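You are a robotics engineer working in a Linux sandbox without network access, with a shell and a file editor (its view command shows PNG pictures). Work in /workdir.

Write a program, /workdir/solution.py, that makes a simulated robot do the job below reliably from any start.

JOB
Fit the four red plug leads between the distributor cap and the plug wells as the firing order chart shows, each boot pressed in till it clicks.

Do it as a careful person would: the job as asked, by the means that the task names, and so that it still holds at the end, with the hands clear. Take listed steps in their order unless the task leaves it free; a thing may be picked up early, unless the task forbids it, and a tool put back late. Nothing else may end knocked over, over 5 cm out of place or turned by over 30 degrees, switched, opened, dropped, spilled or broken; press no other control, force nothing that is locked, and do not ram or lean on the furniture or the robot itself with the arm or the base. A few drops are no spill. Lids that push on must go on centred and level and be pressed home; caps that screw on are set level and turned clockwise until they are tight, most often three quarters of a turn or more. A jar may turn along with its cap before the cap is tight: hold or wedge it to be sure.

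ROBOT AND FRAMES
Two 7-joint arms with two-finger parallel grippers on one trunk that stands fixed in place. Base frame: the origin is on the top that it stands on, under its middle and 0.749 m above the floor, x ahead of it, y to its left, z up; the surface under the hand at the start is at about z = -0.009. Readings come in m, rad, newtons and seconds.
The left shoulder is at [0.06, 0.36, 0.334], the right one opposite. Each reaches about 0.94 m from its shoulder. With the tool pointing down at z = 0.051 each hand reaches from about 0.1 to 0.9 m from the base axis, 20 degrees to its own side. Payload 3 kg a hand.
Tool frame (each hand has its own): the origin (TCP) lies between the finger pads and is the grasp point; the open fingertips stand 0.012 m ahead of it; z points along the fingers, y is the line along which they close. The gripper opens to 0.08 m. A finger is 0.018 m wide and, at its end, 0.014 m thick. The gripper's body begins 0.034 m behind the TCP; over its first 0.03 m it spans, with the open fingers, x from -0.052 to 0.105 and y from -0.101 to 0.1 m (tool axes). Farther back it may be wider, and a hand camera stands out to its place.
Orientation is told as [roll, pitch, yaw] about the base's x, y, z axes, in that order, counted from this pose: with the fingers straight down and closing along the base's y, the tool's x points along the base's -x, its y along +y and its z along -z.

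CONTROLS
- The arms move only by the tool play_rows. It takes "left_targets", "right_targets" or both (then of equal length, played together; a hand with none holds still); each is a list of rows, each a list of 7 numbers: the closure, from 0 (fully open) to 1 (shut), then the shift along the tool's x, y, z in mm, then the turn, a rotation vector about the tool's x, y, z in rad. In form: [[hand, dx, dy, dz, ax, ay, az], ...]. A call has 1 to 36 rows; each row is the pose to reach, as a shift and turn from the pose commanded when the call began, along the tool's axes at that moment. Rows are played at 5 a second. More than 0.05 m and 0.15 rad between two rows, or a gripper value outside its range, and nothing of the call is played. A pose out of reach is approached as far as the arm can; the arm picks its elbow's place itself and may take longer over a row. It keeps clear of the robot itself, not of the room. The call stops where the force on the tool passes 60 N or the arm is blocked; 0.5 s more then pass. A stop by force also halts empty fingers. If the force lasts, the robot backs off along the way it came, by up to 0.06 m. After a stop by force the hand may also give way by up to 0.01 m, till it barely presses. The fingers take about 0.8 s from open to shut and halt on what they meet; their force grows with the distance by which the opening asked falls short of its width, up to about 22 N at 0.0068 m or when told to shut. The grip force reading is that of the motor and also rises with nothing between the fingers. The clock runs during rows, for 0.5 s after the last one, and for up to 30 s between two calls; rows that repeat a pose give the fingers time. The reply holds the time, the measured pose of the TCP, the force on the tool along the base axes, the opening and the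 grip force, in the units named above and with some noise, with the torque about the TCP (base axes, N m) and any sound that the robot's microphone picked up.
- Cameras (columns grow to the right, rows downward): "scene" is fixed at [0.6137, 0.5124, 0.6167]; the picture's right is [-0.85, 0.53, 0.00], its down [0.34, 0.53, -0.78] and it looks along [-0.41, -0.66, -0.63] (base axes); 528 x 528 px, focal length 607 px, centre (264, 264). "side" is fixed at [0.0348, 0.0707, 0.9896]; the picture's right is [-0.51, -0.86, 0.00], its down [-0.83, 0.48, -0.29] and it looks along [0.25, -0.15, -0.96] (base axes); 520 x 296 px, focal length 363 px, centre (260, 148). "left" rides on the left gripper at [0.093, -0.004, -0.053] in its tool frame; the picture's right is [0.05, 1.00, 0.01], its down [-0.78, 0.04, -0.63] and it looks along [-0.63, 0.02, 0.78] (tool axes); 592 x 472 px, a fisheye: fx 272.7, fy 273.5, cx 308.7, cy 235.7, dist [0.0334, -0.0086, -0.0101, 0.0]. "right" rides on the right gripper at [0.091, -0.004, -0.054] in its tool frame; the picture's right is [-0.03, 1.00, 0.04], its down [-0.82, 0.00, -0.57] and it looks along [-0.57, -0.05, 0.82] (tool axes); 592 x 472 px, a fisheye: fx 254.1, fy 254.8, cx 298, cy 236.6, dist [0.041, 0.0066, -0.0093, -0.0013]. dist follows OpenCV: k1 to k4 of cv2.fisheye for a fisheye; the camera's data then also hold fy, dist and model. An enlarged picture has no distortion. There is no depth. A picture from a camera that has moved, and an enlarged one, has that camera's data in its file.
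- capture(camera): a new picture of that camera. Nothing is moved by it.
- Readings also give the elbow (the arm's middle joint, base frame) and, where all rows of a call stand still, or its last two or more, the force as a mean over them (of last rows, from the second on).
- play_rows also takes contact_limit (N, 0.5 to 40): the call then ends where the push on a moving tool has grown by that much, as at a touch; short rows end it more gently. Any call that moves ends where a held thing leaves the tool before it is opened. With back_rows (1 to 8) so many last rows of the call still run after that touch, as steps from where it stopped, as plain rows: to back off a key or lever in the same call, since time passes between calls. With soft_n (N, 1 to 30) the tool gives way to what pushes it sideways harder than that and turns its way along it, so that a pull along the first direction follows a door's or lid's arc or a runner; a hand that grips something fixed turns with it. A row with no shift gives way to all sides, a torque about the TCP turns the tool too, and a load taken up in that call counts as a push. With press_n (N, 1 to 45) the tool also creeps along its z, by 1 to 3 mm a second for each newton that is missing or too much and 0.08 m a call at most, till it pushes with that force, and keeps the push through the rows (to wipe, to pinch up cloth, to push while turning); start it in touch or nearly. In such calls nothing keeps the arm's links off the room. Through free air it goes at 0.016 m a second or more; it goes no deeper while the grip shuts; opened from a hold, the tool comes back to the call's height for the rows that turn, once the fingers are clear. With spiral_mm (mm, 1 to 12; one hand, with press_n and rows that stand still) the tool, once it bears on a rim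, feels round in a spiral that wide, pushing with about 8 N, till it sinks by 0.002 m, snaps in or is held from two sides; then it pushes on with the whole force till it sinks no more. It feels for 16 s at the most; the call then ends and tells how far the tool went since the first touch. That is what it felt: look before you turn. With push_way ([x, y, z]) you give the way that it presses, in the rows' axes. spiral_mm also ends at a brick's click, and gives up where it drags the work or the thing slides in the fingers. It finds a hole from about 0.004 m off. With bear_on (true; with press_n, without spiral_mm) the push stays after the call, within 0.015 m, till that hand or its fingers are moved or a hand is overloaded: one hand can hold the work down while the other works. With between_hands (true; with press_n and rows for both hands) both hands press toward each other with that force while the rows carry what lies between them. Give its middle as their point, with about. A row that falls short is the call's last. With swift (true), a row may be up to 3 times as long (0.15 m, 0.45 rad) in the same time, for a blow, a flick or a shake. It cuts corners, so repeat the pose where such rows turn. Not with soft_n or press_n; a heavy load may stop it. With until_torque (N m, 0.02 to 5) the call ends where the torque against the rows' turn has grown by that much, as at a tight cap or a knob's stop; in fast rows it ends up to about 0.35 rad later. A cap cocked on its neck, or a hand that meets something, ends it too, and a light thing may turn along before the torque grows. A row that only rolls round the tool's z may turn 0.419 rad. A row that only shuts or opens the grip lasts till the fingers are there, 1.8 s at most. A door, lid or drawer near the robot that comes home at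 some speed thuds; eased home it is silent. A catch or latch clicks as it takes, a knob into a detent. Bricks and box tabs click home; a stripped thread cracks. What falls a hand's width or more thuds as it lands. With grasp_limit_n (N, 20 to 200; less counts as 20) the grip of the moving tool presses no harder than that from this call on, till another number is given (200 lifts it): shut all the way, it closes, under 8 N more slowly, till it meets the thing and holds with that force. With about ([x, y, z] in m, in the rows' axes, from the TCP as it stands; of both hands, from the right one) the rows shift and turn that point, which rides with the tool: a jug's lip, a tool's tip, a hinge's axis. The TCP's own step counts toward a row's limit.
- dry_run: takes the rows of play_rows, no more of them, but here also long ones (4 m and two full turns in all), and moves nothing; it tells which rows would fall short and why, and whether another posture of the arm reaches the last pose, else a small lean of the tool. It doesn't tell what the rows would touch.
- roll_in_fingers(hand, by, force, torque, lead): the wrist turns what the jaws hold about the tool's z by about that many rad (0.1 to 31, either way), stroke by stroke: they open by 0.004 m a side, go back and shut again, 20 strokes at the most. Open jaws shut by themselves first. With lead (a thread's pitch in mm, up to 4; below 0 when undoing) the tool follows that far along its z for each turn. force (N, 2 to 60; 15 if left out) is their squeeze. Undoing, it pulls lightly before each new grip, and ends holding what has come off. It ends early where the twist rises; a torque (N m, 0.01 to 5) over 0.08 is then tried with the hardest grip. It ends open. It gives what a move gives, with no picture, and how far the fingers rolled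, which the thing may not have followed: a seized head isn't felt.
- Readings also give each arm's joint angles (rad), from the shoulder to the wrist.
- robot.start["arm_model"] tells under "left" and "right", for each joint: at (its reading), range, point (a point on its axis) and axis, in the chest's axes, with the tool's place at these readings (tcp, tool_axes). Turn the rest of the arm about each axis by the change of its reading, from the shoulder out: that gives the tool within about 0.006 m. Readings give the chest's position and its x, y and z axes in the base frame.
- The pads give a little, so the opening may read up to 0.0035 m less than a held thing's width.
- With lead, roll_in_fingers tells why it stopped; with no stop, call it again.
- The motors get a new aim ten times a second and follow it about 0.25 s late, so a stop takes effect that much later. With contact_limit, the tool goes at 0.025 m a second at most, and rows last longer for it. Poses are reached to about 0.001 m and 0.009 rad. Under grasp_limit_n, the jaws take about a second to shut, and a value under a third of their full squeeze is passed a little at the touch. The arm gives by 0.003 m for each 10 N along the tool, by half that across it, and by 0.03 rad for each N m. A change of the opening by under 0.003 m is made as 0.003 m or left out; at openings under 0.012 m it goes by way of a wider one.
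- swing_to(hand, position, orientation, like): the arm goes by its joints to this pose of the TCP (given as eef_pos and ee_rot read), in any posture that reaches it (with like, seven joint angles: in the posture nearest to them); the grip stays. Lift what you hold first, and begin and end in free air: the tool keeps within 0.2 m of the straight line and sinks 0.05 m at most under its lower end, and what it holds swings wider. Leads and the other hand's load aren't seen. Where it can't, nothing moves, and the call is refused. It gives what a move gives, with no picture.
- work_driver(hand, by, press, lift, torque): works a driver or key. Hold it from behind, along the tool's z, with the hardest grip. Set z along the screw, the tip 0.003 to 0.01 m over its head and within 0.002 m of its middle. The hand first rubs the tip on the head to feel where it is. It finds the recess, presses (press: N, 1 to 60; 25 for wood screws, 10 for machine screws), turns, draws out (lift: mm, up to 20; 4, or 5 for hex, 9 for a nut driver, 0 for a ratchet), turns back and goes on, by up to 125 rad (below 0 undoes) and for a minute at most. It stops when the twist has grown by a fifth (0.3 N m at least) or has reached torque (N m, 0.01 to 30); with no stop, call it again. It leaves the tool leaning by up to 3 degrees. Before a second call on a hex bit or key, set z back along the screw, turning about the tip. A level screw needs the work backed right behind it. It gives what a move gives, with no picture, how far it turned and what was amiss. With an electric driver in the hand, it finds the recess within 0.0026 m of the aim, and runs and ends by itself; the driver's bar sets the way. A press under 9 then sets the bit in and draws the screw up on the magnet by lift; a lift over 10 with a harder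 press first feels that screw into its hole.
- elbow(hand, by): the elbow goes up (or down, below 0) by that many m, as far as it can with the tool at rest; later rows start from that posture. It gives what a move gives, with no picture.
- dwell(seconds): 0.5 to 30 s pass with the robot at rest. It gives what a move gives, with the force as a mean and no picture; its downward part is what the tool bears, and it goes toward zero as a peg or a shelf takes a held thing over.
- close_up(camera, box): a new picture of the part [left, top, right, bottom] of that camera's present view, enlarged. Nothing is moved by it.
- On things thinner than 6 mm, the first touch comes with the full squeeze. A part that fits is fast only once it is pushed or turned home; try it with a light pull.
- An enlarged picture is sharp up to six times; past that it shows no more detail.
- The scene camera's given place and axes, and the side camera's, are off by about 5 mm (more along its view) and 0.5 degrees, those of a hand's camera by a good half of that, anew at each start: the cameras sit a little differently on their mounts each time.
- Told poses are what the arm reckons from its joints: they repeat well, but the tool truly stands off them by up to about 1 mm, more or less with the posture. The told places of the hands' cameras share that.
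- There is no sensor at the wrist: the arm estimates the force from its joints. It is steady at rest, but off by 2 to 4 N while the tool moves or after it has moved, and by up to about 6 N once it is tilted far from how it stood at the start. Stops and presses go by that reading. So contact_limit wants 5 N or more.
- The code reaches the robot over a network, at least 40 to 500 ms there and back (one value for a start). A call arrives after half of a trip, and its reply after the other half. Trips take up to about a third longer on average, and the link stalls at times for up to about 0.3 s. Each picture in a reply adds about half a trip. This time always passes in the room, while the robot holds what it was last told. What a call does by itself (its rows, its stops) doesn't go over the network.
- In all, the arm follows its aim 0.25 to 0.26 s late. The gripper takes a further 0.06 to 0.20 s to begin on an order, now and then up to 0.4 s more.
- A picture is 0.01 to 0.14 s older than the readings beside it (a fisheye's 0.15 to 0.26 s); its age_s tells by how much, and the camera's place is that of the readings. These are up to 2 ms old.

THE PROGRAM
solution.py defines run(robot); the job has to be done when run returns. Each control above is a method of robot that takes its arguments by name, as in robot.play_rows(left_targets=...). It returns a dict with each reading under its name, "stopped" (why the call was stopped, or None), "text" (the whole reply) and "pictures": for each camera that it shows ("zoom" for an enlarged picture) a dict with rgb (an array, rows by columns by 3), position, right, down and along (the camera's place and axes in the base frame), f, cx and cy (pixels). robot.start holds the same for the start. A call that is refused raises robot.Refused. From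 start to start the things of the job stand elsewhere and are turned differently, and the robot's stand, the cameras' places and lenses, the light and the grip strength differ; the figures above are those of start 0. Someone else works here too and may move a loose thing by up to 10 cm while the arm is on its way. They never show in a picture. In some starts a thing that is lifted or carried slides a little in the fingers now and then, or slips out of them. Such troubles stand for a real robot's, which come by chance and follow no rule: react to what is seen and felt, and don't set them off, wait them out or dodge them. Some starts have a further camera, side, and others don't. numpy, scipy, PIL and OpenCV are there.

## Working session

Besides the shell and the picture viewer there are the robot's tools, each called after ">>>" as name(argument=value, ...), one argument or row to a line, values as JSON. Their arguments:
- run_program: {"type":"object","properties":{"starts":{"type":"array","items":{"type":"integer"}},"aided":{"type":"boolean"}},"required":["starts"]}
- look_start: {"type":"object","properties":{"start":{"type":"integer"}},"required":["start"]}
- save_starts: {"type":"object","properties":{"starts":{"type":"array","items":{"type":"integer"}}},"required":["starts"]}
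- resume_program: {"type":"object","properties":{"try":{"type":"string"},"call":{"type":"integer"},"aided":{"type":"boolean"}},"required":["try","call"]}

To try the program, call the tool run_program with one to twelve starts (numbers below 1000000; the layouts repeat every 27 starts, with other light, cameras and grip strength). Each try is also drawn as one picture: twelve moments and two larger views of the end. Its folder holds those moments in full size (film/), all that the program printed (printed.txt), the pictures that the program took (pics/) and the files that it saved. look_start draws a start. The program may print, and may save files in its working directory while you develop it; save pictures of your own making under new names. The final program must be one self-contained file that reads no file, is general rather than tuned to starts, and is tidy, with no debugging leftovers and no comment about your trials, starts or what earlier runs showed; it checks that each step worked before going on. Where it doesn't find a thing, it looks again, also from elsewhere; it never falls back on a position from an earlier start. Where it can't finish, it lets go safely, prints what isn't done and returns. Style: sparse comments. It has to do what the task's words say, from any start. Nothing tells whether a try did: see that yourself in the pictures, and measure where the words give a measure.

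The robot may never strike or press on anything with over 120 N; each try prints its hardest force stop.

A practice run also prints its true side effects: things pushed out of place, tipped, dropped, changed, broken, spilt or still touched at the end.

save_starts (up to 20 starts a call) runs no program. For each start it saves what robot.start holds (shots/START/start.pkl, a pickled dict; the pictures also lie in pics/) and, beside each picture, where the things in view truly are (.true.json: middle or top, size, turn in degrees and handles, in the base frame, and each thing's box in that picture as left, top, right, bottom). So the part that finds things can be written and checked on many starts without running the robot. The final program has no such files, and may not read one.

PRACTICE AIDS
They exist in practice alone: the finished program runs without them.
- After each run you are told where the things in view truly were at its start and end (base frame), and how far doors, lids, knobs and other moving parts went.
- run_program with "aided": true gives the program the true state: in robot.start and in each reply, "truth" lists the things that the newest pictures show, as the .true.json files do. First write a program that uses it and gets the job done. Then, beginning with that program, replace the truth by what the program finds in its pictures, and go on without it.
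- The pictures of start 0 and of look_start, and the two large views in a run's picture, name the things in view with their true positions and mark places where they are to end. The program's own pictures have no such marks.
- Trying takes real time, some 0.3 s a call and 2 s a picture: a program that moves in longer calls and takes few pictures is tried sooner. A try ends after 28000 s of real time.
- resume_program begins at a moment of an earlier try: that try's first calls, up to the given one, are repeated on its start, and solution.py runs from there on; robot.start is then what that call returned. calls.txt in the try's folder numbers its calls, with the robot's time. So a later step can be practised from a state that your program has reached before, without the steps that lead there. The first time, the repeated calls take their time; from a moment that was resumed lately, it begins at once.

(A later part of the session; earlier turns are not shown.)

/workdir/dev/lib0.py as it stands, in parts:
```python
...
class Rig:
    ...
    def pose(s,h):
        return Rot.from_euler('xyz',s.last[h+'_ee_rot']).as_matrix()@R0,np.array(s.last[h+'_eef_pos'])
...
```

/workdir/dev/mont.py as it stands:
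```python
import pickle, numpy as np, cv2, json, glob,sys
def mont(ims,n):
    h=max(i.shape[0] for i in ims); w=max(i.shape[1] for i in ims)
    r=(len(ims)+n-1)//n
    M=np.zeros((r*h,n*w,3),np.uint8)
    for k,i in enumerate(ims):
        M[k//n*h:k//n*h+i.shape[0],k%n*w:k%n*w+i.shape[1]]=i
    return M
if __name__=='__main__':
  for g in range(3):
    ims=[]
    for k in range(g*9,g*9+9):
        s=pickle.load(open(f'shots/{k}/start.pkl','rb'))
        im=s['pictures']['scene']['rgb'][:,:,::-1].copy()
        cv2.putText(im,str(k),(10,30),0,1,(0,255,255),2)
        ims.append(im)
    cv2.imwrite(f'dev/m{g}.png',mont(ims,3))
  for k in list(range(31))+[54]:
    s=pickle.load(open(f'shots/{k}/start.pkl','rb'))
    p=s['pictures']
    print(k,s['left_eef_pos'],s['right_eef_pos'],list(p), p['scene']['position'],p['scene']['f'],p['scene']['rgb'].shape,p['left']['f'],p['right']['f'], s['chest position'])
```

View /workdir/dev/v.png

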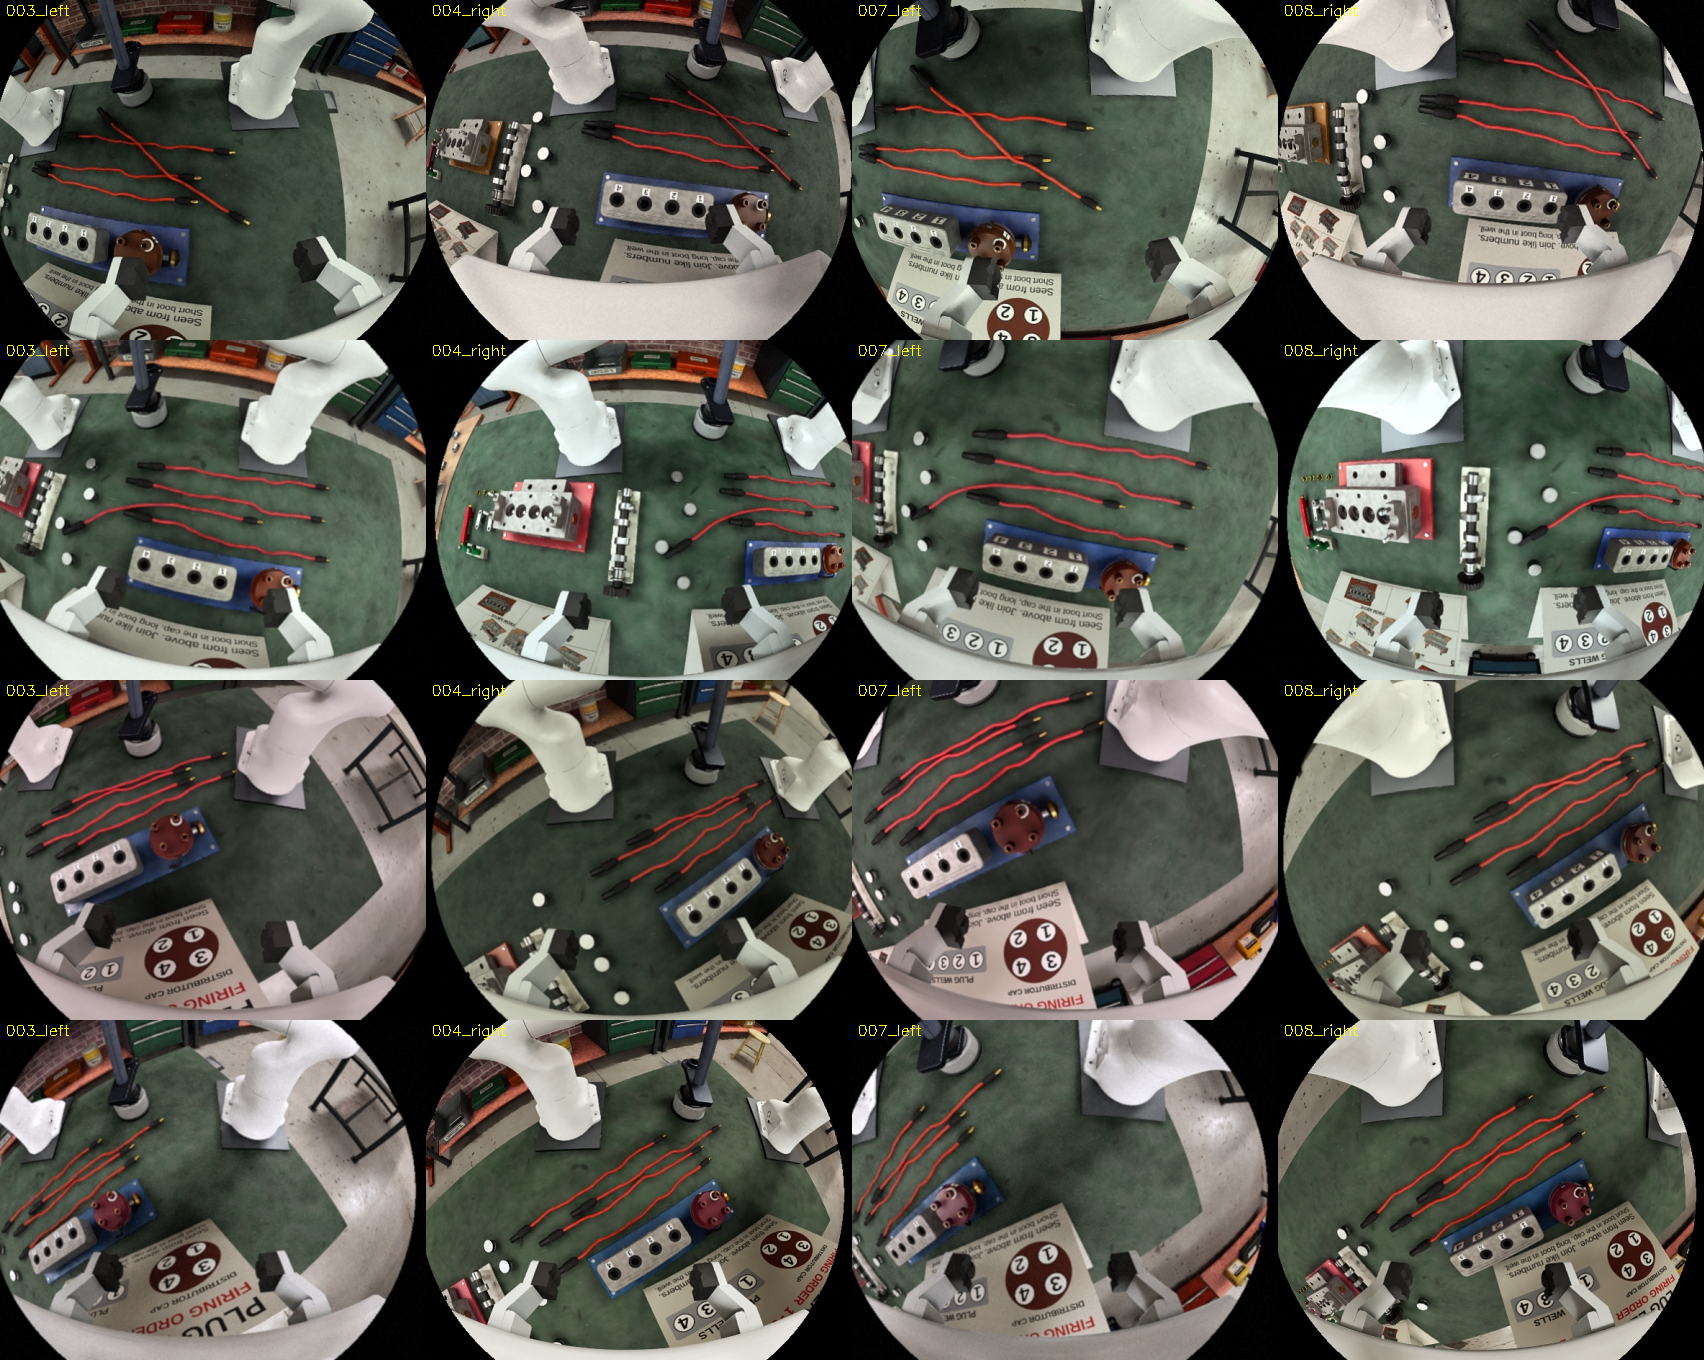

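```bash
cd /workdir && mkdir -p dev/parts && cat > dev/parts/00_geo.py <<'E'
"""Fit four plug leads between the distributor cap and the plug wells, as the chart shows."""
import itertools
from dataclasses import dataclass, field

import cv2
import numpy as np
from scipy import ndimage
from scipy.optimize import least_squares, linear_sum_assignment
from scipy.spatial import cKDTree
from scipy.spatial.transform import Rotation

HANDS = ("left", "right")
UP = np.array([0.0, 0.0, 1.0])
TOOL_DOWN = np.diag([-1.0, 1.0, -1.0])


class Trouble(Exception):
    """A step did not work out."""


# ---------------------------------------------------------------- geometry

def norm(v):
    return np.linalg.norm(v, axis=-1)


def unit(v):
    v = np.asarray(v, float)
    return v / np.maximum(norm(v), 1e-12)[..., None]


def turn(vector):
    return Rotation.from_rotvec(vector).as_matrix()


def turn_of(matrix):
    return Rotation.from_matrix(matrix).as_rotvec()


def across(v, axis):
    return v - np.sum(v * axis, axis=-1)[..., None] * axis


def frame(z, x):
    z = unit(z)
    x = unit(across(np.asarray(x, float), z))
    return np.stack([x, np.cross(z, x), z], axis=-1)


def grid(*axes):
    return np.stack(np.meshgrid(*axes, indexing="ij"), axis=-1)


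@dataclass
class Pose:
    R: np.ndarray
    p: np.ndarray

    def world(self, points):
        return points @ self.R.T + self.p

    def local(self, points):
        return (points - self.p) @ self.R

    def shifted(self, by):
        return Pose(self.R, self.p + by)

    def then(self, other):
        return Pose(self.R @ other.R, self.world(other.p))

    def inverse(self):
        return Pose(self.R.T, -self.p @ self.R)

    def line_to(self, goal, step, angle):
        spin = turn_of(self.R.T @ goal.R)
        n = max(1, int(np.ceil(max(norm(goal.p - self.p) / step, norm(spin) / angle))))
        return [Pose(self.R @ turn(spin * k / n), self.p + (goal.p - self.p) * k / n) for k in range(1, n + 1)]


class View:
    """A picture with its camera model; `pose` has the axes right, down and along."""

    def __init__(self, data, camera, tool=None):
        self.rgb = np.asarray(data["rgb"], np.float32)
        self.camera, self.tool = camera, tool
        self.f = np.array([data["f"], data.get("fy", data["f"])], float)
        self.c = np.array([data["cx"], data["cy"]], float) - 0.5
        self.dist = np.asarray(data["dist"], float) if data.get("model") == "fisheye" else None
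        axes = np.column_stack([data["right"], data["down"], data["along"]])
        self.pose = Pose(turn(turn_of(axes)), np.asarray(data["position"], float))

    def stretch(self, angle):
        return 1 + sum(k * angle ** (2 * i + 2) for i, k in enumerate(self.dist))

    def project(self, points):
        q = self.pose.local(np.asarray(points, float))
        if self.dist is None:
            scale = 1 / np.maximum(q[..., 2], 1e-4)
        else:
            radius = np.maximum(norm(q[..., :2]), 1e-9)
            angle = np.arctan2(radius, q[..., 2])
            scale = angle * self.stretch(np.minimum(angle, 1.3)) / radius
        return self.c + self.f * q[..., :2] * scale[..., None]

    def rays(self, pixels):
        xy = (np.asarray(pixels, float) - self.c) / self.f
        if self.dist is not None:
            angle = radius = np.maximum(norm(xy), 1e-9)
            for _ in range(8):
                angle = radius / self.stretch(np.minimum(angle, 1.3))
            xy = xy * (np.tan(np.minimum(angle, 1.5)) / radius)[..., None]
        return unit(np.concatenate([xy, np.ones_like(xy[..., :1])], axis=-1)) @ self.pose.R.T

    def on_plane(self, pixels, point, normal=UP):
        rays = self.rays(pixels)
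        return self.pose.p + rays * (((point - self.pose.p) @ normal) / (rays @ normal))[..., None]

    def shows(self, pixels, border=2):
        size = np.array(self.rgb.shape[1::-1])
        inside = np.all((pixels > border) & (pixels < size - 1 - border), axis=-1)
        if self.dist is not None:
            inside &= norm((pixels - self.c) / self.f) < 1.05
        return inside

    def colours(self, points):
        return sample(self.rgb, self.project(points))


def sample(image, pixels):
    """Bilinear values at any array of pixels; zero outside the picture."""
    flat = np.clip(pixels.reshape(-1, 2), -9, 9000).astype(np.float32)
    rows = np.pad(flat, ((0, -len(flat) % 1024), (0, 0))).reshape(-1, 1024, 2)
    values = cv2.remap(image, rows, None, cv2.INTER_LINEAR)
    return values.reshape((-1,) + image.shape[2:])[:len(flat)].reshape(pixels.shape[:-1] + image.shape[2:])


def blur(image, sigma):
    return cv2.GaussianBlur(np.asarray(image, np.float32), (0, 0), sigma)


def ramp(value, low, high):
    return np.clip((value - low) / (high - low), 0, 1)
E
cat > dev/common.py <<'E'
import glob,pickle,sys,os,time
sys.path.insert(0,'/workdir/dev')
from mont import mont
for f in sorted(glob.glob('/workdir/dev/parts/*.py')): exec(compile(open(f).read(),f,'exec'))
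np.set_printoptions(precision=4,suppress=True,linewidth=170)
def save(name,ims,n):
    out=[]
    for i in ims:
        i=np.clip(i,0,255).astype(np.uint8)
        out.append(np.dstack([i]*3) if i.ndim==2 else i[:,:,::-1])
    cv2.imwrite('/workdir/dev/'+name+'.png',mont(out,n))
E
cat > dev/a2.py <<'E'
exec(open('/workdir/dev/common.py').read())
M=[]
for k in list(range(31)):
    s=pickle.load(open(f'shots/{k}/start.pkl','rb'))
    for h in HANDS:
        v=View(s['pictures'][h],h); t=Pose(TOOL_DOWN,np.array(s[h+'_eef_pos'])); m=t.inverse().then(v.pose)
        g=grid(np.arange(592),np.arange(472)); r=norm((g-v.c)/v.f); lit=blur(v.rgb.sum(2),1.5).T>40
        M.append([*m.p,*m.R[:,2],*m.R[:,0],r[lit].max()])
M=np.array(M); print(M.min(0));print(M.mean(0));print(M.max(0))
ims=[]
for d in sorted(glob.glob('runs/007_*')):
    L=pickle.load(open(d+'/log.pkl','rb')); V=[View(c,'x') for c in L[:4]]
    G=grid(np.arange(.2,.65,.003),np.arange(-.55,.55,.003),[0.])[:,:,0]
    acc=0
    for v in V:
        lum=v.rgb.sum(2); ok=(lum>np.percentile(lum,85))&(v.rgb.max(2)<250); w=np.median(v.rgb[ok]/v.rgb[ok].mean(1)[:,None],0); print(w,end=' ')
        c=v.colours(G)/w
        acc=acc+ramp((c[...,2]-np.maximum(c[...,0],c[...,1]))/(c[...,2]+10),.1,.2)
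    print()
    ims.append(acc*63)
save('v',ims,3)
E
python3 dev/a2.py
```

```text
[ 0.0841 -0.007  -0.0555 -0.6322 -0.068   0.7736 -0.0958  0.9922 -0.0868  1.0743]
[ 0.0904 -0.0007 -0.0514 -0.5696 -0.004   0.8193 -0.0019  0.9974  0.0038  1.1608]
[ 0.0956  0.0055 -0.0476 -0.4928  0.0688  0.869   0.1079  1.      0.1156  1.2278]
[1.0308 0.9941 0.9752] [1.0631 0.9856 0.9511] [1.0515 0.9949 0.9548] [1.0736 0.9873 0.9407] 
[0.9667 0.9876 1.0463] [1.     1.0152 0.9859] [0.9676 0.9886 1.0449] [1.     1.0168 0.9853] 
[0.991  1.0214 0.9879] [0.9755 1.0227 1.0029] [0.9925 1.0223 0.9859] [0.9884 1.0249 0.987 ] 
[1.0318 1.0071 0.9612] [0.9698 1.0017 1.0294] [1.034  1.0076 0.9589] [0.9726 1.0034 1.0261] 
[1.0062 1.0119 0.9817] [1.0262 1.0289 0.9451] [1.0145 1.0131 0.9736] [1.0343 1.0299 0.9372] 
[1.0052 1.033  0.964 ] [1.0299 1.0031 0.967 ] [1.0099 1.0357 0.9571] [1.0327 1.0045 0.9636] 
[1.0075 1.0282 0.9648] [1.0199 1.0234 0.9566] [1.0129 1.0308 0.9565] [1.0309 1.0273 0.9419] 
[0.9959 0.9985 1.0058] [1.0836 0.9813 0.9386] [1.0018 1.     0.9983] [1.084  0.9792 0.9392] 
[1.049  0.9713 0.98  ] [1.0246 1.0334 0.9419] [1.0512 0.973  0.9769] [1.0244 1.0332 0.9427] 
[0.9865 0.9799 1.034 ] [0.9353 1.0152 1.0497] [0.9935 0.9805 1.0269] [0.9375 1.0165 1.046 ] 
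[1.0161 0.9892 0.9939] [1.0203 1.0085 0.9714] [1.0276 0.9916 0.9793] [1.0283 1.0099 0.9621] 
[0.9825 1.0483 0.9695] [1.0073 0.9683 1.0244] [0.9859 1.0503 0.9658] [1.0058 0.9695 1.0253] 
```

View /workdir/dev/v.png

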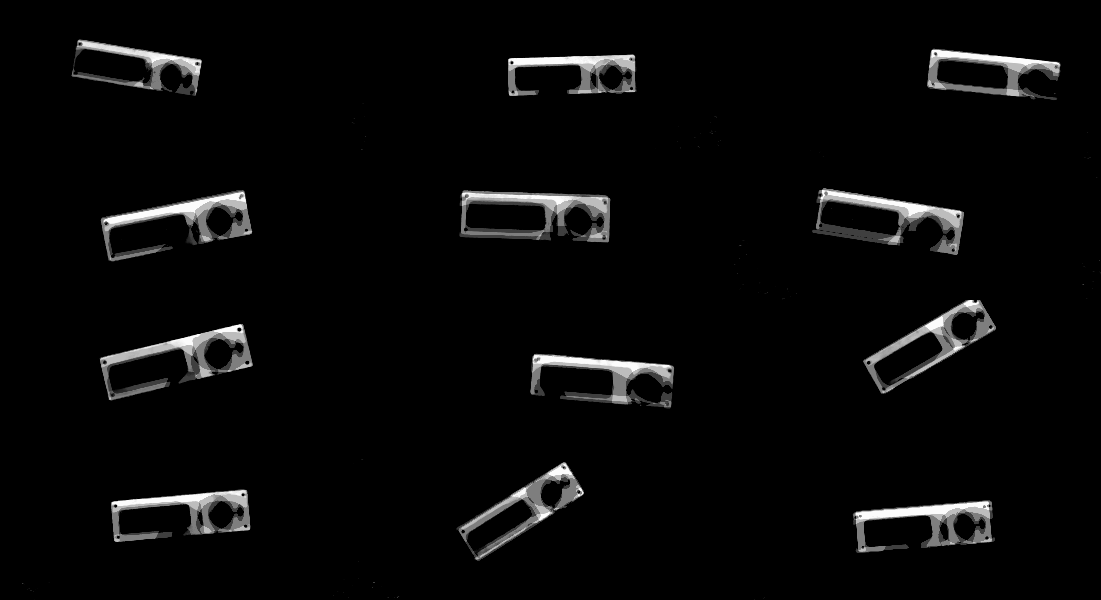

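```bash
cd /workdir && cat > dev/parts/10_stand.py <<'E'


# ---------------------------------------------------------------- the engine stand

def white_of(view):
    """Colour cast of a camera, from the brightest surfaces that it sees."""
    light = view.rgb.sum(axis=2)
    usable = view.rgb.max(axis=2) < 250
    pixels = view.rgb[usable & (light >= np.percentile(light[usable], 85))]
    return np.median(pixels / pixels.mean(axis=1)[:, None], axis=0)


def find_plate(views):
    """The blue plate: its pose (x away from the robot, y along it) and its half width and length."""
    cell = 0.002
    points = grid(np.arange(0.1, 0.75, cell), np.arange(-0.7, 0.7, cell), [0.0])[:, :, 0]
    votes = 0
    for view in views:
        c = view.colours(points)
        votes = votes + ramp((c[..., 2] - c[..., :2].max(axis=-1)) / (c[..., 2] + 10), 0.1, 0.2)
    blue = ndimage.binary_opening(votes > 1.3, iterations=1)
    labels, count = ndimage.label(ndimage.binary_dilation(blue, iterations=8))
    for k in np.argsort(-ndimage.sum(blue, labels, range(1, count + 1)))[:3] + 1:
        corners = cv2.boxPoints(cv2.minAreaRect(points[blue & (labels == k)][:, :2].astype(np.float32))).astype(float)
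        short, long = sorted([corners[1] - corners[0], corners[2] - corners[1]], key=norm)
        if 0.08 < norm(short) < 0.2 and 0.3 < norm(long) < 0.55:
            back = np.append(short * np.sign(short[0]), 0)
            return Pose(frame(UP, back), np.append(corners.mean(axis=0), 0)), np.array([norm(short), norm(long)]) / 2
    raise Trouble("the engine stand is not in view")
E
cat > dev/a2.py <<'E'
exec(open('/workdir/dev/common.py').read())
ims=[]
for d in sorted(glob.glob('runs/007_*')):
    L=pickle.load(open(d+'/log.pkl','rb')); V=[View(c,'x') for c in L[:4]]
    for v in V: v.rgb/=white_of(v)
    P,half=find_plate(V)
    t=[t for t in L[0]['truth'] if t['name']=='long lead boot'][0]
    print(d,P.p,np.degrees(turn_of(P.R)[2]).round(),half*2,t['size'],t['centre'][2]-t['size'][0]/2)
    G=P.world(grid(np.arange(-.09,.09,.001),np.arange(-.25,.25,.001),[0.07])[:,:,0])
    v=min(V[:2],key=lambda v:norm(v.pose.p-P.p))
    ims.append(v.colours(G))
save('v',ims,3)
E
python3 dev/a2.py
```

```text
runs/007_start0 [ 0.4022 -0.1407  0.    ] -9.0 [0.1138 0.3775] [0.02, 0.02, 0.07] -0.009000000000000001
runs/007_start1 [0.4239 0.063  0.    ] 2.0 [0.1134 0.3815] [0.02, 0.02, 0.071] -0.004
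runs/007_start10 [0.4237 0.228  0.    ] -6.0 [0.1192 0.3911] [0.021, 0.021, 0.071] -0.006500000000000001
runs/007_start13 [ 0.427 -0.022  0.   ] 11.0 [0.1338 0.4392] [0.023, 0.023, 0.081] -0.0085
runs/007_start15 [ 0.3974 -0.0466  0.    ] -2.0 [0.1406 0.4471] [0.024, 0.024, 0.082] -0.006
runs/007_start16 [ 0.4132 -0.0875  0.    ] -9.0 [0.1358 0.4412] [0.023, 0.023, 0.08] -0.0065
runs/007_start2 [ 0.3846 -0.0231  0.    ] 14.0 [0.1327 0.444 ] [0.024, 0.024, 0.082] -0.008
runs/007_start21 [0.4402 0.153  0.    ] -5.0 [0.1298 0.4258] [0.022, 0.022, 0.077] -0.002999999999999999
runs/007_start22 [0.3328 0.0353 0.    ] 30.0 [0.1189 0.3968] [0.021, 0.021, 0.073] -0.009500000000000001
runs/007_start23 [ 0.3955 -0.0094  0.    ] 5.0 [0.1234 0.4117] [0.022, 0.022, 0.076] -0.009
runs/007_start26 [ 0.3814 -0.0899  0.    ] 32.0 [0.1148 0.3818] [0.021, 0.021, 0.071] -0.0105
runs/007_start9 [0.428  0.0188 0.    ] 4.0 [0.1255 0.4157] [0.022, 0.022, 0.075] -0.009999999999999998
```

View /workdir/dev/v.png

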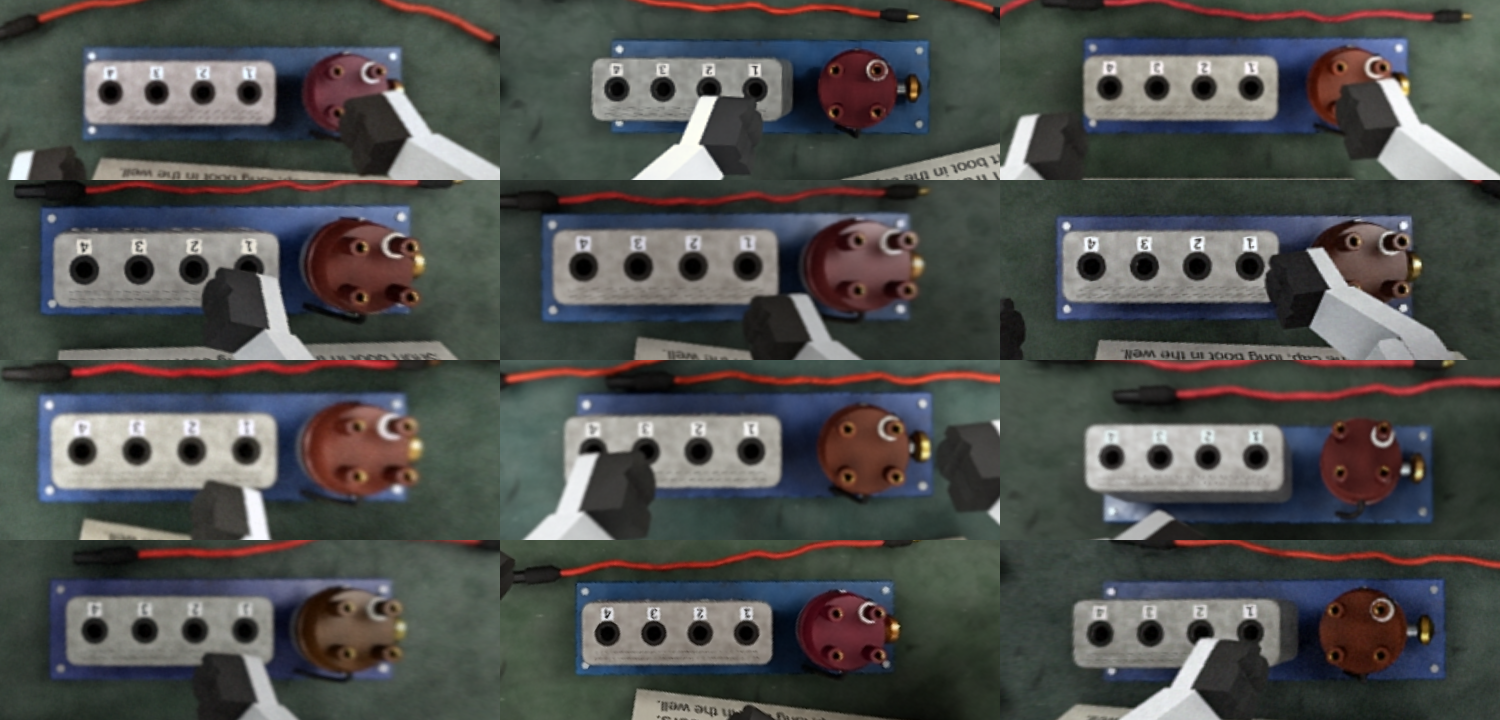

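```bash
cd /workdir && cat > dev/parts/40_arm.py <<'E'


# ---------------------------------------------------------------- arm model

def spheres(points, radius):
    points = np.asarray(points, float).reshape(-1, 3)
    return np.column_stack([points, np.full(len(points), radius)])


def finger_spheres(opening):
    pad = spheres(grid([-0.005, 0.005], [0.004, 0.0105], [-0.003, 0.008]), 0.0045)
    shank = spheres([[0, 0.014, -0.014], [0, 0.017, -0.027]], 0.01)
    one = np.vstack([pad, shank]) + [0, opening / 2, 0, 0]
    return np.vstack([one, one * [1, -1, 1, 1]])


def hand_spheres(lens):
    """The gripper's body, its camera and the flange, in tool axes."""
    camera = lens + [-0.003, 0, -0.017]
    return np.vstack([
        spheres(grid([-0.009, 0.009], np.linspace(-0.091, 0.091, 13), [-0.046]), 0.012),
        spheres(grid([0], np.linspace(-0.082, 0.082, 7), [-0.068, -0.092]), 0.024),
        spheres(grid([-0.043], [-0.008, 0.008], [-0.054, -0.073]), 0.011),
        spheres(camera, 0.022),
        spheres(np.linspace(camera, [0.028, 0, -0.093], 4)[1:], 0.012),
        spheres([[0, 0.068, -0.13], [0, -0.068, -0.13]], 0.028),
        spheres(grid([0], [0], [-0.135, -0.17, -0.205, -0.235]), 0.05)])


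class Arm:
    """Kinematics of one arm, for many postures at once."""

    def __init__(self, model, chest):
        self.at = np.array(model["at"])
        self.low, self.high = np.array(model["range"]).T
        self.points = chest.world(np.array(model["point"]))
        self.axes = unit(np.array(model["axis"]) @ chest.R.T)
        self.tool = chest.then(Pose(turn(turn_of(np.array(model["tool_axes"]).T)), np.array(model["tcp"])))
        self.skews = [np.cross(np.eye(3), axis) for axis in self.axes]
        self.inward = -np.sign(self.points[0, 1])

    def forward(self, q):
        """Tool rotations, tool places, joint places and joint axes."""
        change = np.atleast_2d(q) - self.at
        R, t = np.tile(np.eye(3), (len(change), 1, 1)), np.zeros((len(change), 3))
        points, axes = [], []
        for point, axis, K, a in zip(self.points, self.axes, self.skews, change.T[:, :, None, None]):
            points.append(R @ point + t)
            axes.append(R @ axis)
            R = R @ (np.eye(3) + np.sin(a) * K + (1 - np.cos(a)) * (K @ K))
            t = points[-1] - R @ point
        return R @ self.tool.R, R @ self.tool.p + t, np.stack(points, 1), np.stack(axes, 1)

    def pose(self, q):
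        R, p, _, _ = self.forward(q)
        return Pose(R[0], p[0])

    def solve(self, goal_R, goal_p, seeds, rounds=30):
        """Postures near the seeds that reach the goals, and which of them do."""
        q = np.clip(np.atleast_2d(seeds), self.low + 0.06, self.high - 0.06)
        goal_R, goal_p = np.broadcast_to(goal_R, (len(q), 3, 3)), np.broadcast_to(goal_p, (len(q), 3))
        done = np.zeros(len(q), bool)
        for _ in range(rounds):
            todo = np.flatnonzero(~done)
            if not len(todo):
                break
            R, p, points, axes = self.forward(q[todo])
            twist = turn_of(goal_R[todo] @ R.transpose(0, 2, 1))
            error = np.hstack([goal_p[todo] - p, 0.3 * twist])
            done[todo] = norm(error) < 3e-4
            Jt = np.concatenate([np.cross(axes, p[:, None] - points), 0.3 * axes], axis=2)
            step = (Jt @ np.linalg.solve(Jt.transpose(0, 2, 1) @ Jt + 2e-4 * np.eye(6), error[..., None]))[..., 0]
            step /= np.maximum(1, np.abs(step).max(axis=1) / 0.4)[:, None]
            q[todo] = np.clip(q[todo] + step, self.low + 0.06, self.high - 0.06)
        return q, done

    def strain(self, q):
        """How awkward postures are: near the joints' ends, or twisted."""
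        room = np.minimum(q - self.low, self.high - q)
        twist = 0.15 * q[..., 2] ** 2 + 0.1 * q[..., 4] ** 2 + 0.05 * q[..., 0] ** 2
        return twist + np.sum(np.maximum(0, 1 - room / 0.3) ** 2, axis=-1) * 2

    def body(self, q, hand):
        """Centres and radii of spheres that cover the hand, then the wrist, then the rest of the arm."""
        R, p, points, axes = self.forward(q)
        shoulder, upper, elbow, wrist = (points[:, j] for j in (1, 2, 3, 5))
        forearm = axes[:, 4] * np.sign(np.sum(axes[:, 4] * (wrist - elbow), axis=1))[:, None]
        side = self.inward * axes[:, 5]
        links = [(wrist, 0.058), (wrist + 0.075 * side, 0.056), ((wrist + p - 0.21 * R[:, :, 2]) / 2, 0.055),
                 (wrist + 0.085 * side - 0.07 * forearm, 0.045), (wrist + 0.07 * side - 0.13 * forearm, 0.045),
                 (wrist + 0.03 * side - 0.2 * forearm, 0.06), (wrist - 0.27 * forearm, 0.062),
                 (wrist - 0.33 * forearm, 0.062), (elbow + 0.05 * axes[:, 3], 0.068),
                 (elbow - 0.05 * axes[:, 3], 0.068), (0.3 * shoulder + 0.7 * upper, 0.065)]
        centres = np.concatenate([p[:, None] + hand[:, :3] @ R.transpose(0, 2, 1),
                                  np.stack([c for c, _ in links], axis=1)], axis=1)
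        return centres, np.concatenate([hand[:, 3], [r for _, r in links]])
E
cat > dev/a3.py <<'E'
exec(open('/workdir/dev/common.py').read())
ims=[]
def draw(v,s,qs,z=1.5):
    im=cv2.resize(v.rgb,None,fx=z,fy=z)
    for h in HANDS:
        a=Arm(s['arm_model'][h],Pose(np.eye(3),np.array(s['chest position'])))
        c,r=a.body(qs.get(h,a.at),np.vstack([hand_spheres(np.array([.09,0,-.052])),finger_spheres(.08)]))
        for x,y in zip(c[0],r):
            dep=v.pose.local(x)[2]
            if dep>.05: cv2.circle(im,tuple((v.project(x)*z).astype(int)),int(z*y*v.f[0]/dep),(255,0,255) if h=='left' else (0,200,255),1)
    ims.append(im)
for k in (6,22):
    s=pickle.load(open(f'shots/{k}/start.pkl','rb')); draw(View(s['pictures']['scene'],'scene'),s,{})
s=pickle.load(open(f'shots/0/start.pkl','rb')); L=pickle.load(open('runs/006_start0/log.pkl','rb'))
draw(View(L[2],'s'),s,{'left':np.array([-1.011, -0.915, 1.965, 2.47, 2.759, 0.78, -2.04]),'right':np.array([-0.236, -0.775, -0.068, 2.841, -0.051, 1.072, -0.26])})
a=Arm(s['arm_model']['left'],Pose(np.eye(3),np.array(s['chest position']))); print(a.pose([-1.011, -0.915, 1.965, 2.47, 2.759, 0.78, -2.04]).p,[ 0.4401,-0.0139,0.1058])
s=pickle.load(open(f'shots/21/start.pkl','rb')); draw(View(s['pictures']['scene'],'scene'),s,{})
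save('v',ims,2)
def tri(obs):
    A=np.zeros((3,3));b=np.zeros(3)
    for k,uv in obs:
        v=View(pickle.load(open(f'shots/{k}/start.pkl','rb'))['pictures']['scene'],'s'); uv=np.array(uv)%528
        d=v.rays(uv); M=np.eye(3)-np.outer(d,d); A+=M; b+=M@v.pose.p
    return np.linalg.solve(A,b)
print('ring',tri([(0,(468,190)),(21,(160,1000)),(22,(888,928)),(26,(1408,1538)),(24,(45,1228))]))
print('polefoot',tri([(0,(428,208)),(21,(205,965)),(22,(850,895)),(26,(1360,1492)),(24,(88,1250))]))
print('plate end',tri([(0,(385,220)),(21,(238,935)),(22,(815,868)),(26,(1322,1448)),(24,(140,1258))]))
E
python3 dev/a3.py
```

```text
[ 0.4406 -0.0125  0.1059] [0.4401, -0.0139, 0.1058]
ring [-0.0873 -0.0058  0.1072]
polefoot [-0.0038 -0.0052  0.1014]
plate end [ 0.0746 -0.0001  0.1084]
```

View /workdir/dev/v.png

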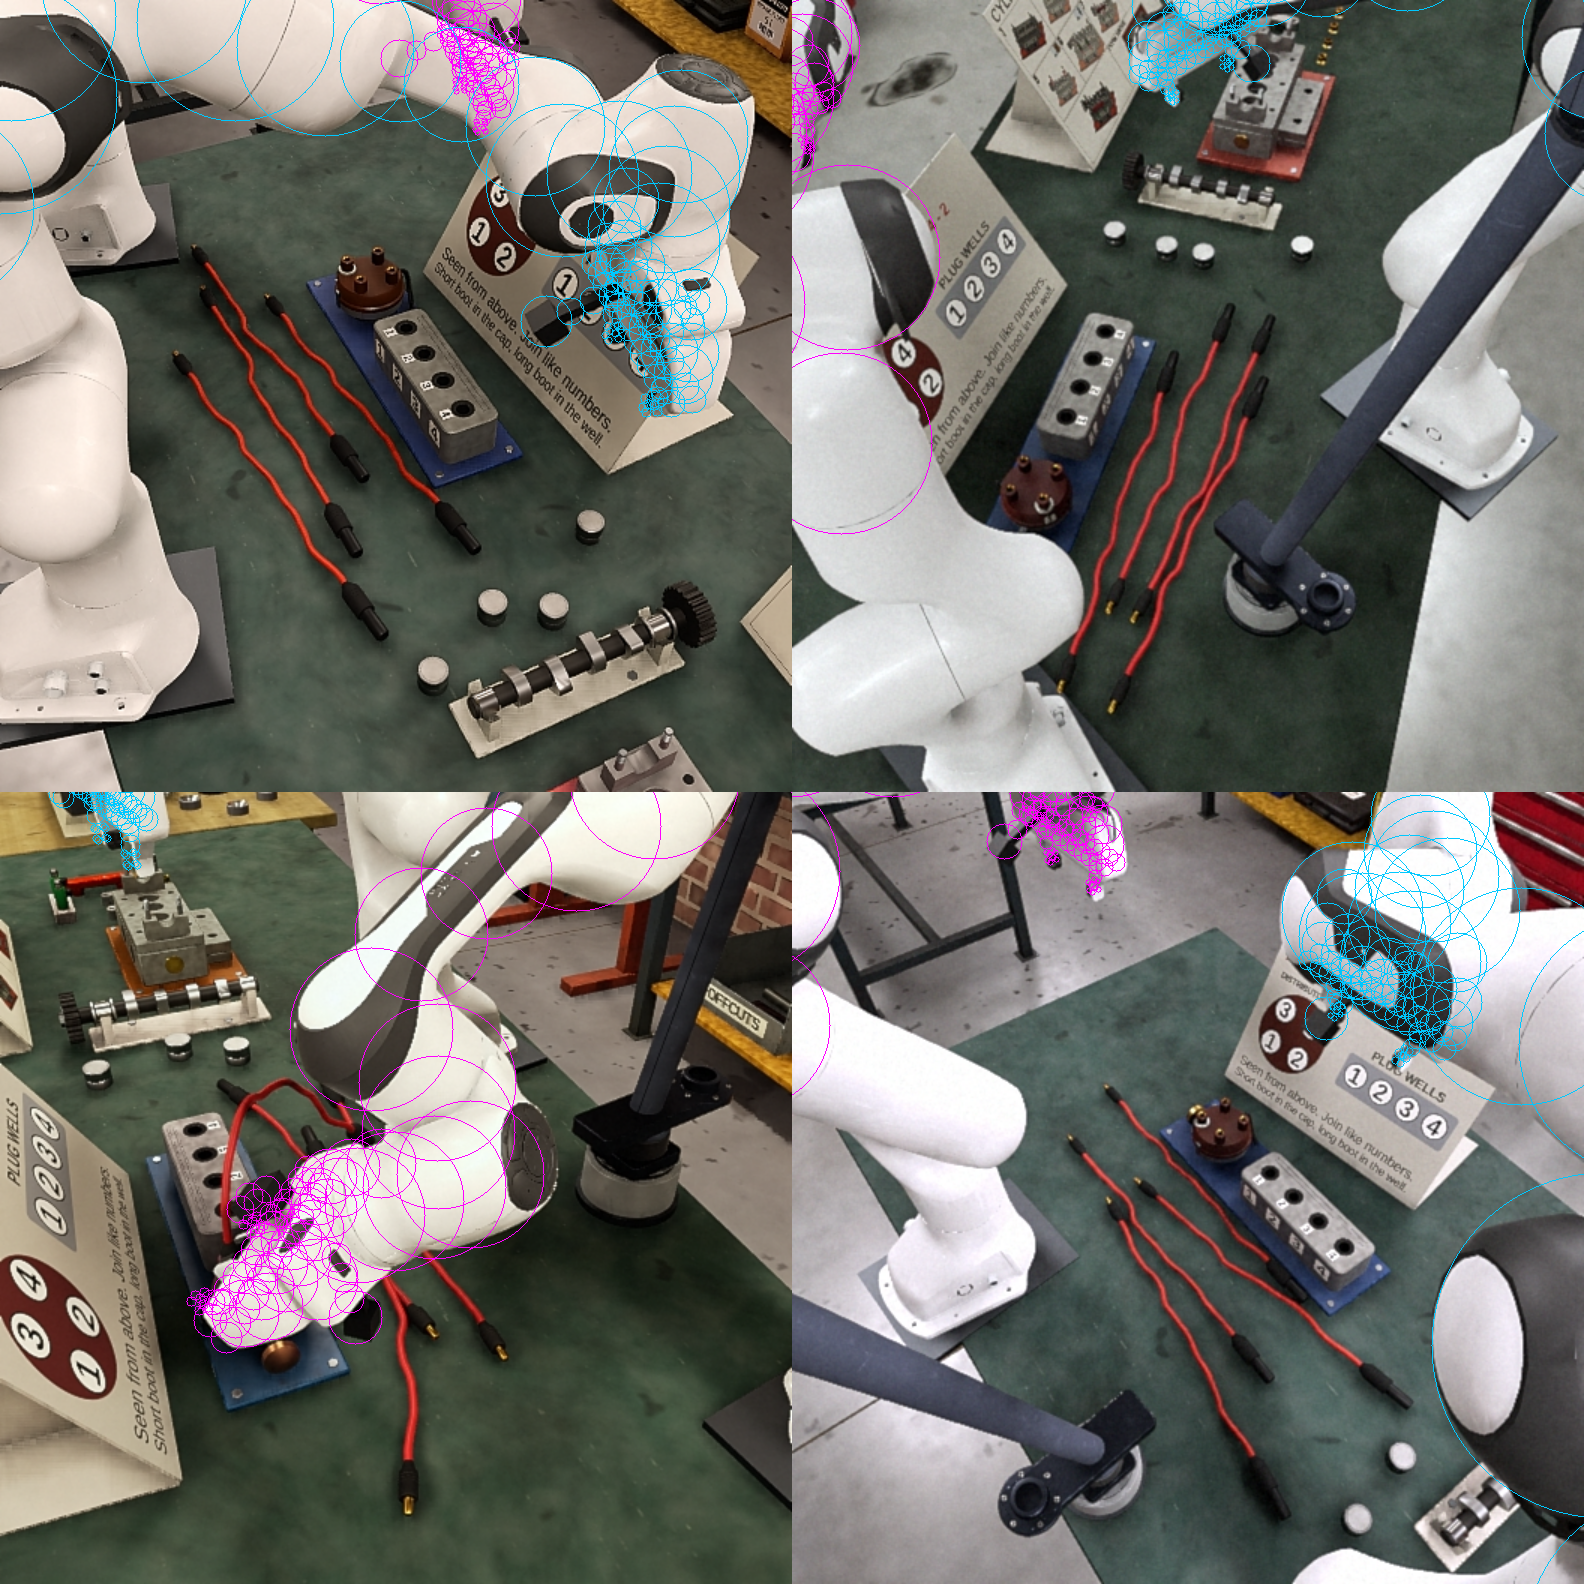

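```bash
cd /workdir && sed -i 's/\[-0.135, -0.17, -0.205, -0.235\]/[-0.135, -0.175, -0.215, -0.255]/' dev/parts/40_arm.py && cat > dev/a4.py <<'E'
exec(open('/workdir/dev/common.py').read())
def box(P,lo,hi):
    d=np.maximum(np.array(lo)-P,P-np.array(hi)); return norm(np.maximum(d,0))+np.minimum(d.max(-1),0)
def cyl(P,c,r,top):
    d=np.stack([norm(P[...,:2]-c)-r,P[...,2]-top],-1); return norm(np.maximum(d,0))+np.minimum(d.max(-1),0)
def room(P,S,s):
    L=S.local(P)/s
    d=[L[...,2]*s,s*box(L,[-.058,-.19,-1],[.058,.19,.006]),s*box(L,[-.034,-.176,-1],[.034,.028,.066]),s*cyl(L,[0,.105],.05,.065),s*cyl(L,[0,.105],.039,.083),
       np.maximum(s*(.075-L[...,0])*.93+.36*s*L[...,2],L[...,2]*s-.3),
       box(P,[-.12,-.036,-1],[.08,.036,.112])-.005,cyl(P,[0,0],.053,.07)-.005,cyl(P,[0,0],.03,2)]
    for y in(-.36,.36): d+=[cyl(P,[.06,y],.075,.3),box(P,[-.1,y-.095,-1],[.135,y+.095,.06]),norm(P-[.06,y,.33])-.11]
    return np.min(d,0)
def tilted(d,side,phi): return frame(np.cos(phi)*d+np.sin(phi)*side,np.sin(phi)*d-np.cos(phi)*side)
rng=np.random.default_rng(0); H=hand_spheres(np.array([.09,0,-.052]))
def best(a,R,p,S,s):
    if (room(H[:,:3]@R.T+p,S,s)-H[:,3]).min()<0.002: return ' x '
    q,ok=a.solve(R,p,rng.uniform(a.low,a.high,(60,7))); q=q[ok]
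    if not len(q): return ' - '
    c,r=a.body(q,H); q=q[(room(c,S,s)-r)[:,:-1].min(1)>.002]
    if not len(q): return ' c '
    return '%.1f'%a.strain(q).min()
for d in sorted(glob.glob('runs/007_*')):
    L=pickle.load(open(d+'/log.pkl','rb')); V=[View(c,'x') for c in L[:4]]; st=pickle.load(open(d+'/start.pkl','rb'))
    for v in V: v.rgb/=white_of(v)
    S,half=find_plate(V); s=half[1]/.19
    T={tuple(t['centre']):t for c in L for t in c['truth'] if t['name']=='short lead boot'}.values()
    S.p[2]=min(t['centre'][2] for t in T)-.008*s
    A={h:Arm(st['arm_model'][h],Pose(np.eye(3),np.array(st['chest position']))) for h in HANDS}
    print(d[9:],S.p,np.degrees(turn_of(S.R)[2]).round())
    for n,loc in(('T4',[.021,.084,.095]),('T1',[-.021,.126,.095]),('W4',[0,-.146,.085]),('W1',[0,-.002,.085])):
        print('  ',n,' | '.join(' '.join(best(A[h],tilted(-UP,S.R@turn(UP*np.radians(a))[:,0],np.radians(55)),S.world(np.array(loc)*s),S,s) for a in(-75,-50,-25,-10,0,10,25,50)) for h in HANDS))
    o=''
    for t in T:
        a=np.radians((t['yaw']+90)%180-90); dd=np.array([-np.sin(a),np.cos(a),0]); p=np.array(t['centre'])-.008*dd+.008*UP
        o+=' | '+' '.join(best(A[h],tilted(dd,-UP,np.radians(55)),p,S,s) for h in HANDS)
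    print('   G',o)
E
time python3 dev/a4.py
```

```text
start0 [ 0.4022 -0.1407 -0.0089] -9.0
   T4 0.5 1.4 1.8 0.7 0.9 2.5  c   x  | 0.2 0.5 1.5 1.6 0.7 0.7 0.8  x 
   T1 0.5 1.7 2.0 0.7 1.4 1.1  c   c  | 0.2 0.5  c   c  3.7 1.1 0.6  - 
   W4  x  1.1 2.0  c  2.6  c   x   c  |  x  0.2 1.0 1.1 1.8 3.4  x  1.8
   W1  x   x  1.8 2.7 2.2  c   c   c  |  x   x  0.5 0.5 0.5 0.6 1.2  - 
   G  | 0.2 0.6 | 0.1 0.8 |  x   x  | 0.2 0.5
start1 [ 0.4239  0.063  -0.004 ] 2.0
   T4 0.3 1.0  -  1.0 0.8 0.8 0.9  x  | 1.4  c   c  3.5  c  2.1 3.3  x 
   T1 0.4 1.0  -  1.2 0.8 0.8 0.5 0.5 | 2.1  c   c   c  3.0 2.6 1.4 1.2
   W4  x   c  0.8 2.2  c   c   c  1.4 |  x  0.7 1.1 0.7 0.7 0.7  -  1.5
   W1  x   x  1.2 0.7 0.6 0.8 1.4 0.6 |  x   x   c   c  1.5 0.7 0.9  - 
   G  |  x   x  | 0.4 0.2 | 0.4 0.3 |  x   x 
start10 [ 0.4237  0.228  -0.0062] -6.0
   T4 0.2 0.4 0.7  -   -   -  0.8  x  |  -   -   -  2.4 1.8 3.0 2.7  x 
   T1 0.2 0.4 1.0 2.1  -   -  1.6 0.7 |  -   -   -  1.1 1.7 1.2  c  2.4
   W4  x  1.1  -  0.7 0.7 0.7 1.8 0.7 |  x  0.8  c   c   c   c  1.8 3.0
   W1  x   x   -   -  2.1 0.8 1.7 0.4 |  x   x   c   c  3.4 2.7 2.7 0.9
   G  |  x   x  | 1.1 0.1 | 0.5 0.2 | 0.3  - 
start13 [ 0.427  -0.022  -0.0092] 11.0
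   T4  x   x   x   x  0.9 1.6 4.1  x  |  x   x   x   x  1.3 0.8 1.2  x 
   T1 0.7  -  0.9 0.6 0.6 0.8 0.8 0.7 | 0.4  c   c   c  2.9  c   c  2.2
   W4  x  1.3 1.3  c   c   c   c   c  |  x  2.3 0.5 0.7 4.0  -  1.9 0.8
   W1  x   x  0.7 1.2  c   c   c  0.6 |  x   x  3.2 1.1 0.6 1.3  -  1.1
   G  | 0.5 0.7 | 0.1 0.5 |  x   x  |  x   x 
start15 [ 0.3974 -0.0466 -0.0054] -2.0
   T4  x   x   x   x  1.1 1.0  c   x  |  x   x   x   x  3.0 0.9 0.8  x 
   T1 0.5 2.2  -  0.7 1.0 0.8 1.0 0.5 | 0.2 1.0  c   c   c  2.3 0.7 2.7
   W4  x  1.0 1.7  c  2.9  c   c   c  |  x  0.6 0.8 1.0 1.3 2.1  -  1.3
   W1  x   x  1.0 1.2 2.6  c   c  1.3 |  x   x  1.5 3.4 0.7 0.7 2.1  - 
   G  |  x   x  | 0.5 0.5 |  x   x  |  x   x 
start16 [ 0.4132 -0.0875 -0.0073] -9.0
   T4  x   x   x   x  1.0 1.2  c   x  |  x   x   x   x   c  0.9 2.9  x 
   T1 0.2 0.7  -  0.9 0.7 1.0 1.5 1.5 | 0.2 0.8  c   c   c  3.0 3.4 2.2
   W4  x  2.3 2.9 2.6  c  3.0  c   c  |  x  0.3 0.7 1.3 1.6 2.2  -  1.8
   W1  x   x  2.3 3.6  c   c   c   c  |  x   x  1.1 1.0 0.6 1.1 0.8  - 
   G  | 0.7 0.6 | 0.1 0.7 | 0.3 0.4 |  x   x 
start2 [ 0.3846 -0.0231 -0.0083] 14.0
   T4  x   x   x   x  1.1 1.2 0.9  x  |  x   x   x   x  1.1 1.3 1.2  x 
   T1 1.5  -  1.1 0.8 0.7 0.6 0.4 0.2 | 0.3 1.4  c   c  3.0 1.0 0.8 3.3
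   W4  x  0.9 2.6  c   c   c   c   c  |  x  4.4 0.8 0.7  -   -  1.9 0.5
   W1  x   x  0.7 1.6  c   c  1.6 0.3 |  x   x  1.3 0.6 0.8 1.3  -  0.9
   G  |  x   x  |  x   x  | 0.2 0.1 |  x   x 
start21 [ 0.4402  0.153  -0.003 ] -5.0
   T4  x   x   x   -  3.0 0.7 0.6  x  |  x   x   x   c   c  1.5 1.4  x 
   T1 0.2 0.6 1.2  -   -  1.8 0.9 0.6 |  -   -   c   c  2.3 2.3 0.9 0.8
   W4  x  2.2 1.7 0.7 1.2 1.6  c  1.3 |  x  0.8  c   c  1.3 0.9 1.6  - 
   W1  x   x   -  1.5 0.7 1.2 4.2 1.0 |  x   x   c   c  3.2  c  3.1 1.3
   G  |  x   x  | 1.6 1.3 |  x   x  | 0.3  - 
start22 [ 0.3328  0.0353 -0.0094] 30.0
   T4  -   x  0.9 0.4 0.3 0.3 0.2  x  | 0.8  x   c  2.1 0.8 0.9 3.1  x 
   T1  x   -  1.1 0.8  x  0.2 0.1 0.1 |  x  0.6  c  1.4  x  0.9 1.9 2.3
   W4  x  0.7  c   c   c   c  1.0 0.2 |  x  1.2 0.9  c   -   -  1.0 0.4
   W1  x   x  0.7 0.8 0.9 0.4 0.2 0.3 |  x   x  2.9 1.3 0.7 3.4  -  0.6
   G  | 1.1 0.6 |  x   x  |  x   x  |  x   x 
start23 [ 0.3955 -0.0094 -0.0087] 5.0
   T4 0.5  x   x  0.6 0.6 0.9 1.3  x  | 0.5  x   x   c  2.3 1.5 1.2  x 
   T1 0.7  -  1.3 0.7 1.0 0.5 0.6 0.3 | 0.9 1.4  c   c  3.2 2.2 0.7 2.0
   W4  x  1.4 1.8 2.3  c   c   c   c  |  x  0.5 0.5 0.5 0.7 3.0  -  0.6
   W1  x   x  0.7 0.7 1.6  c   c  0.4 |  x   x  4.3 1.0 2.5 0.6 1.5  - 
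   G  |  x   x  | 0.7 0.2 |  x   x  | 0.8 0.3
start26 [ 0.3814 -0.0899 -0.01  ] 32.0
   T4  -  0.6 1.3 1.4 1.0 0.9 0.3  x  | 0.6 1.3 1.1 0.9 0.9  -   -   x 
   T1 2.1 0.6 0.7 0.7 0.5 0.3 1.3 0.1 | 0.3 0.9 0.7 3.4 1.2 1.3  -  0.7
   W4  x   c   c   c   c   c  1.9  -  |  x  0.5 1.9  -   -  0.7 0.5 0.3
   W1  x   x   c   c   c   c  0.5 0.2 |  x   x  0.7 2.2  -   -  1.1 0.4
   G  | 0.1 0.8 |  x   x  | 0.1 0.5 |  x   x 
start9 [ 0.428   0.0188 -0.0108] 4.0
   T4 0.5  x   x  0.6 0.7 0.7 4.3  x  | 1.3  x   x  3.2 2.2 1.7 0.7  x 
   T1 0.5 1.8  -  2.0 0.6 0.6 0.7 0.4 | 0.7  c   c   c  2.9 1.6 0.7 3.6
   W4  x  1.5 3.1  c   c   c   c   c  |  x  0.8 0.6 0.8 3.2 1.3  -  0.6
   W1  x   x  0.8 0.6 1.0 1.6  c  1.0 |  x   x   c  1.5 1.3 1.0 2.9  c 
   G  |  x   x  |  x   x  |  x   x  | 0.2 0.2
real	0m12.841s
user	0m12.785s
sys	0m0.247s
```

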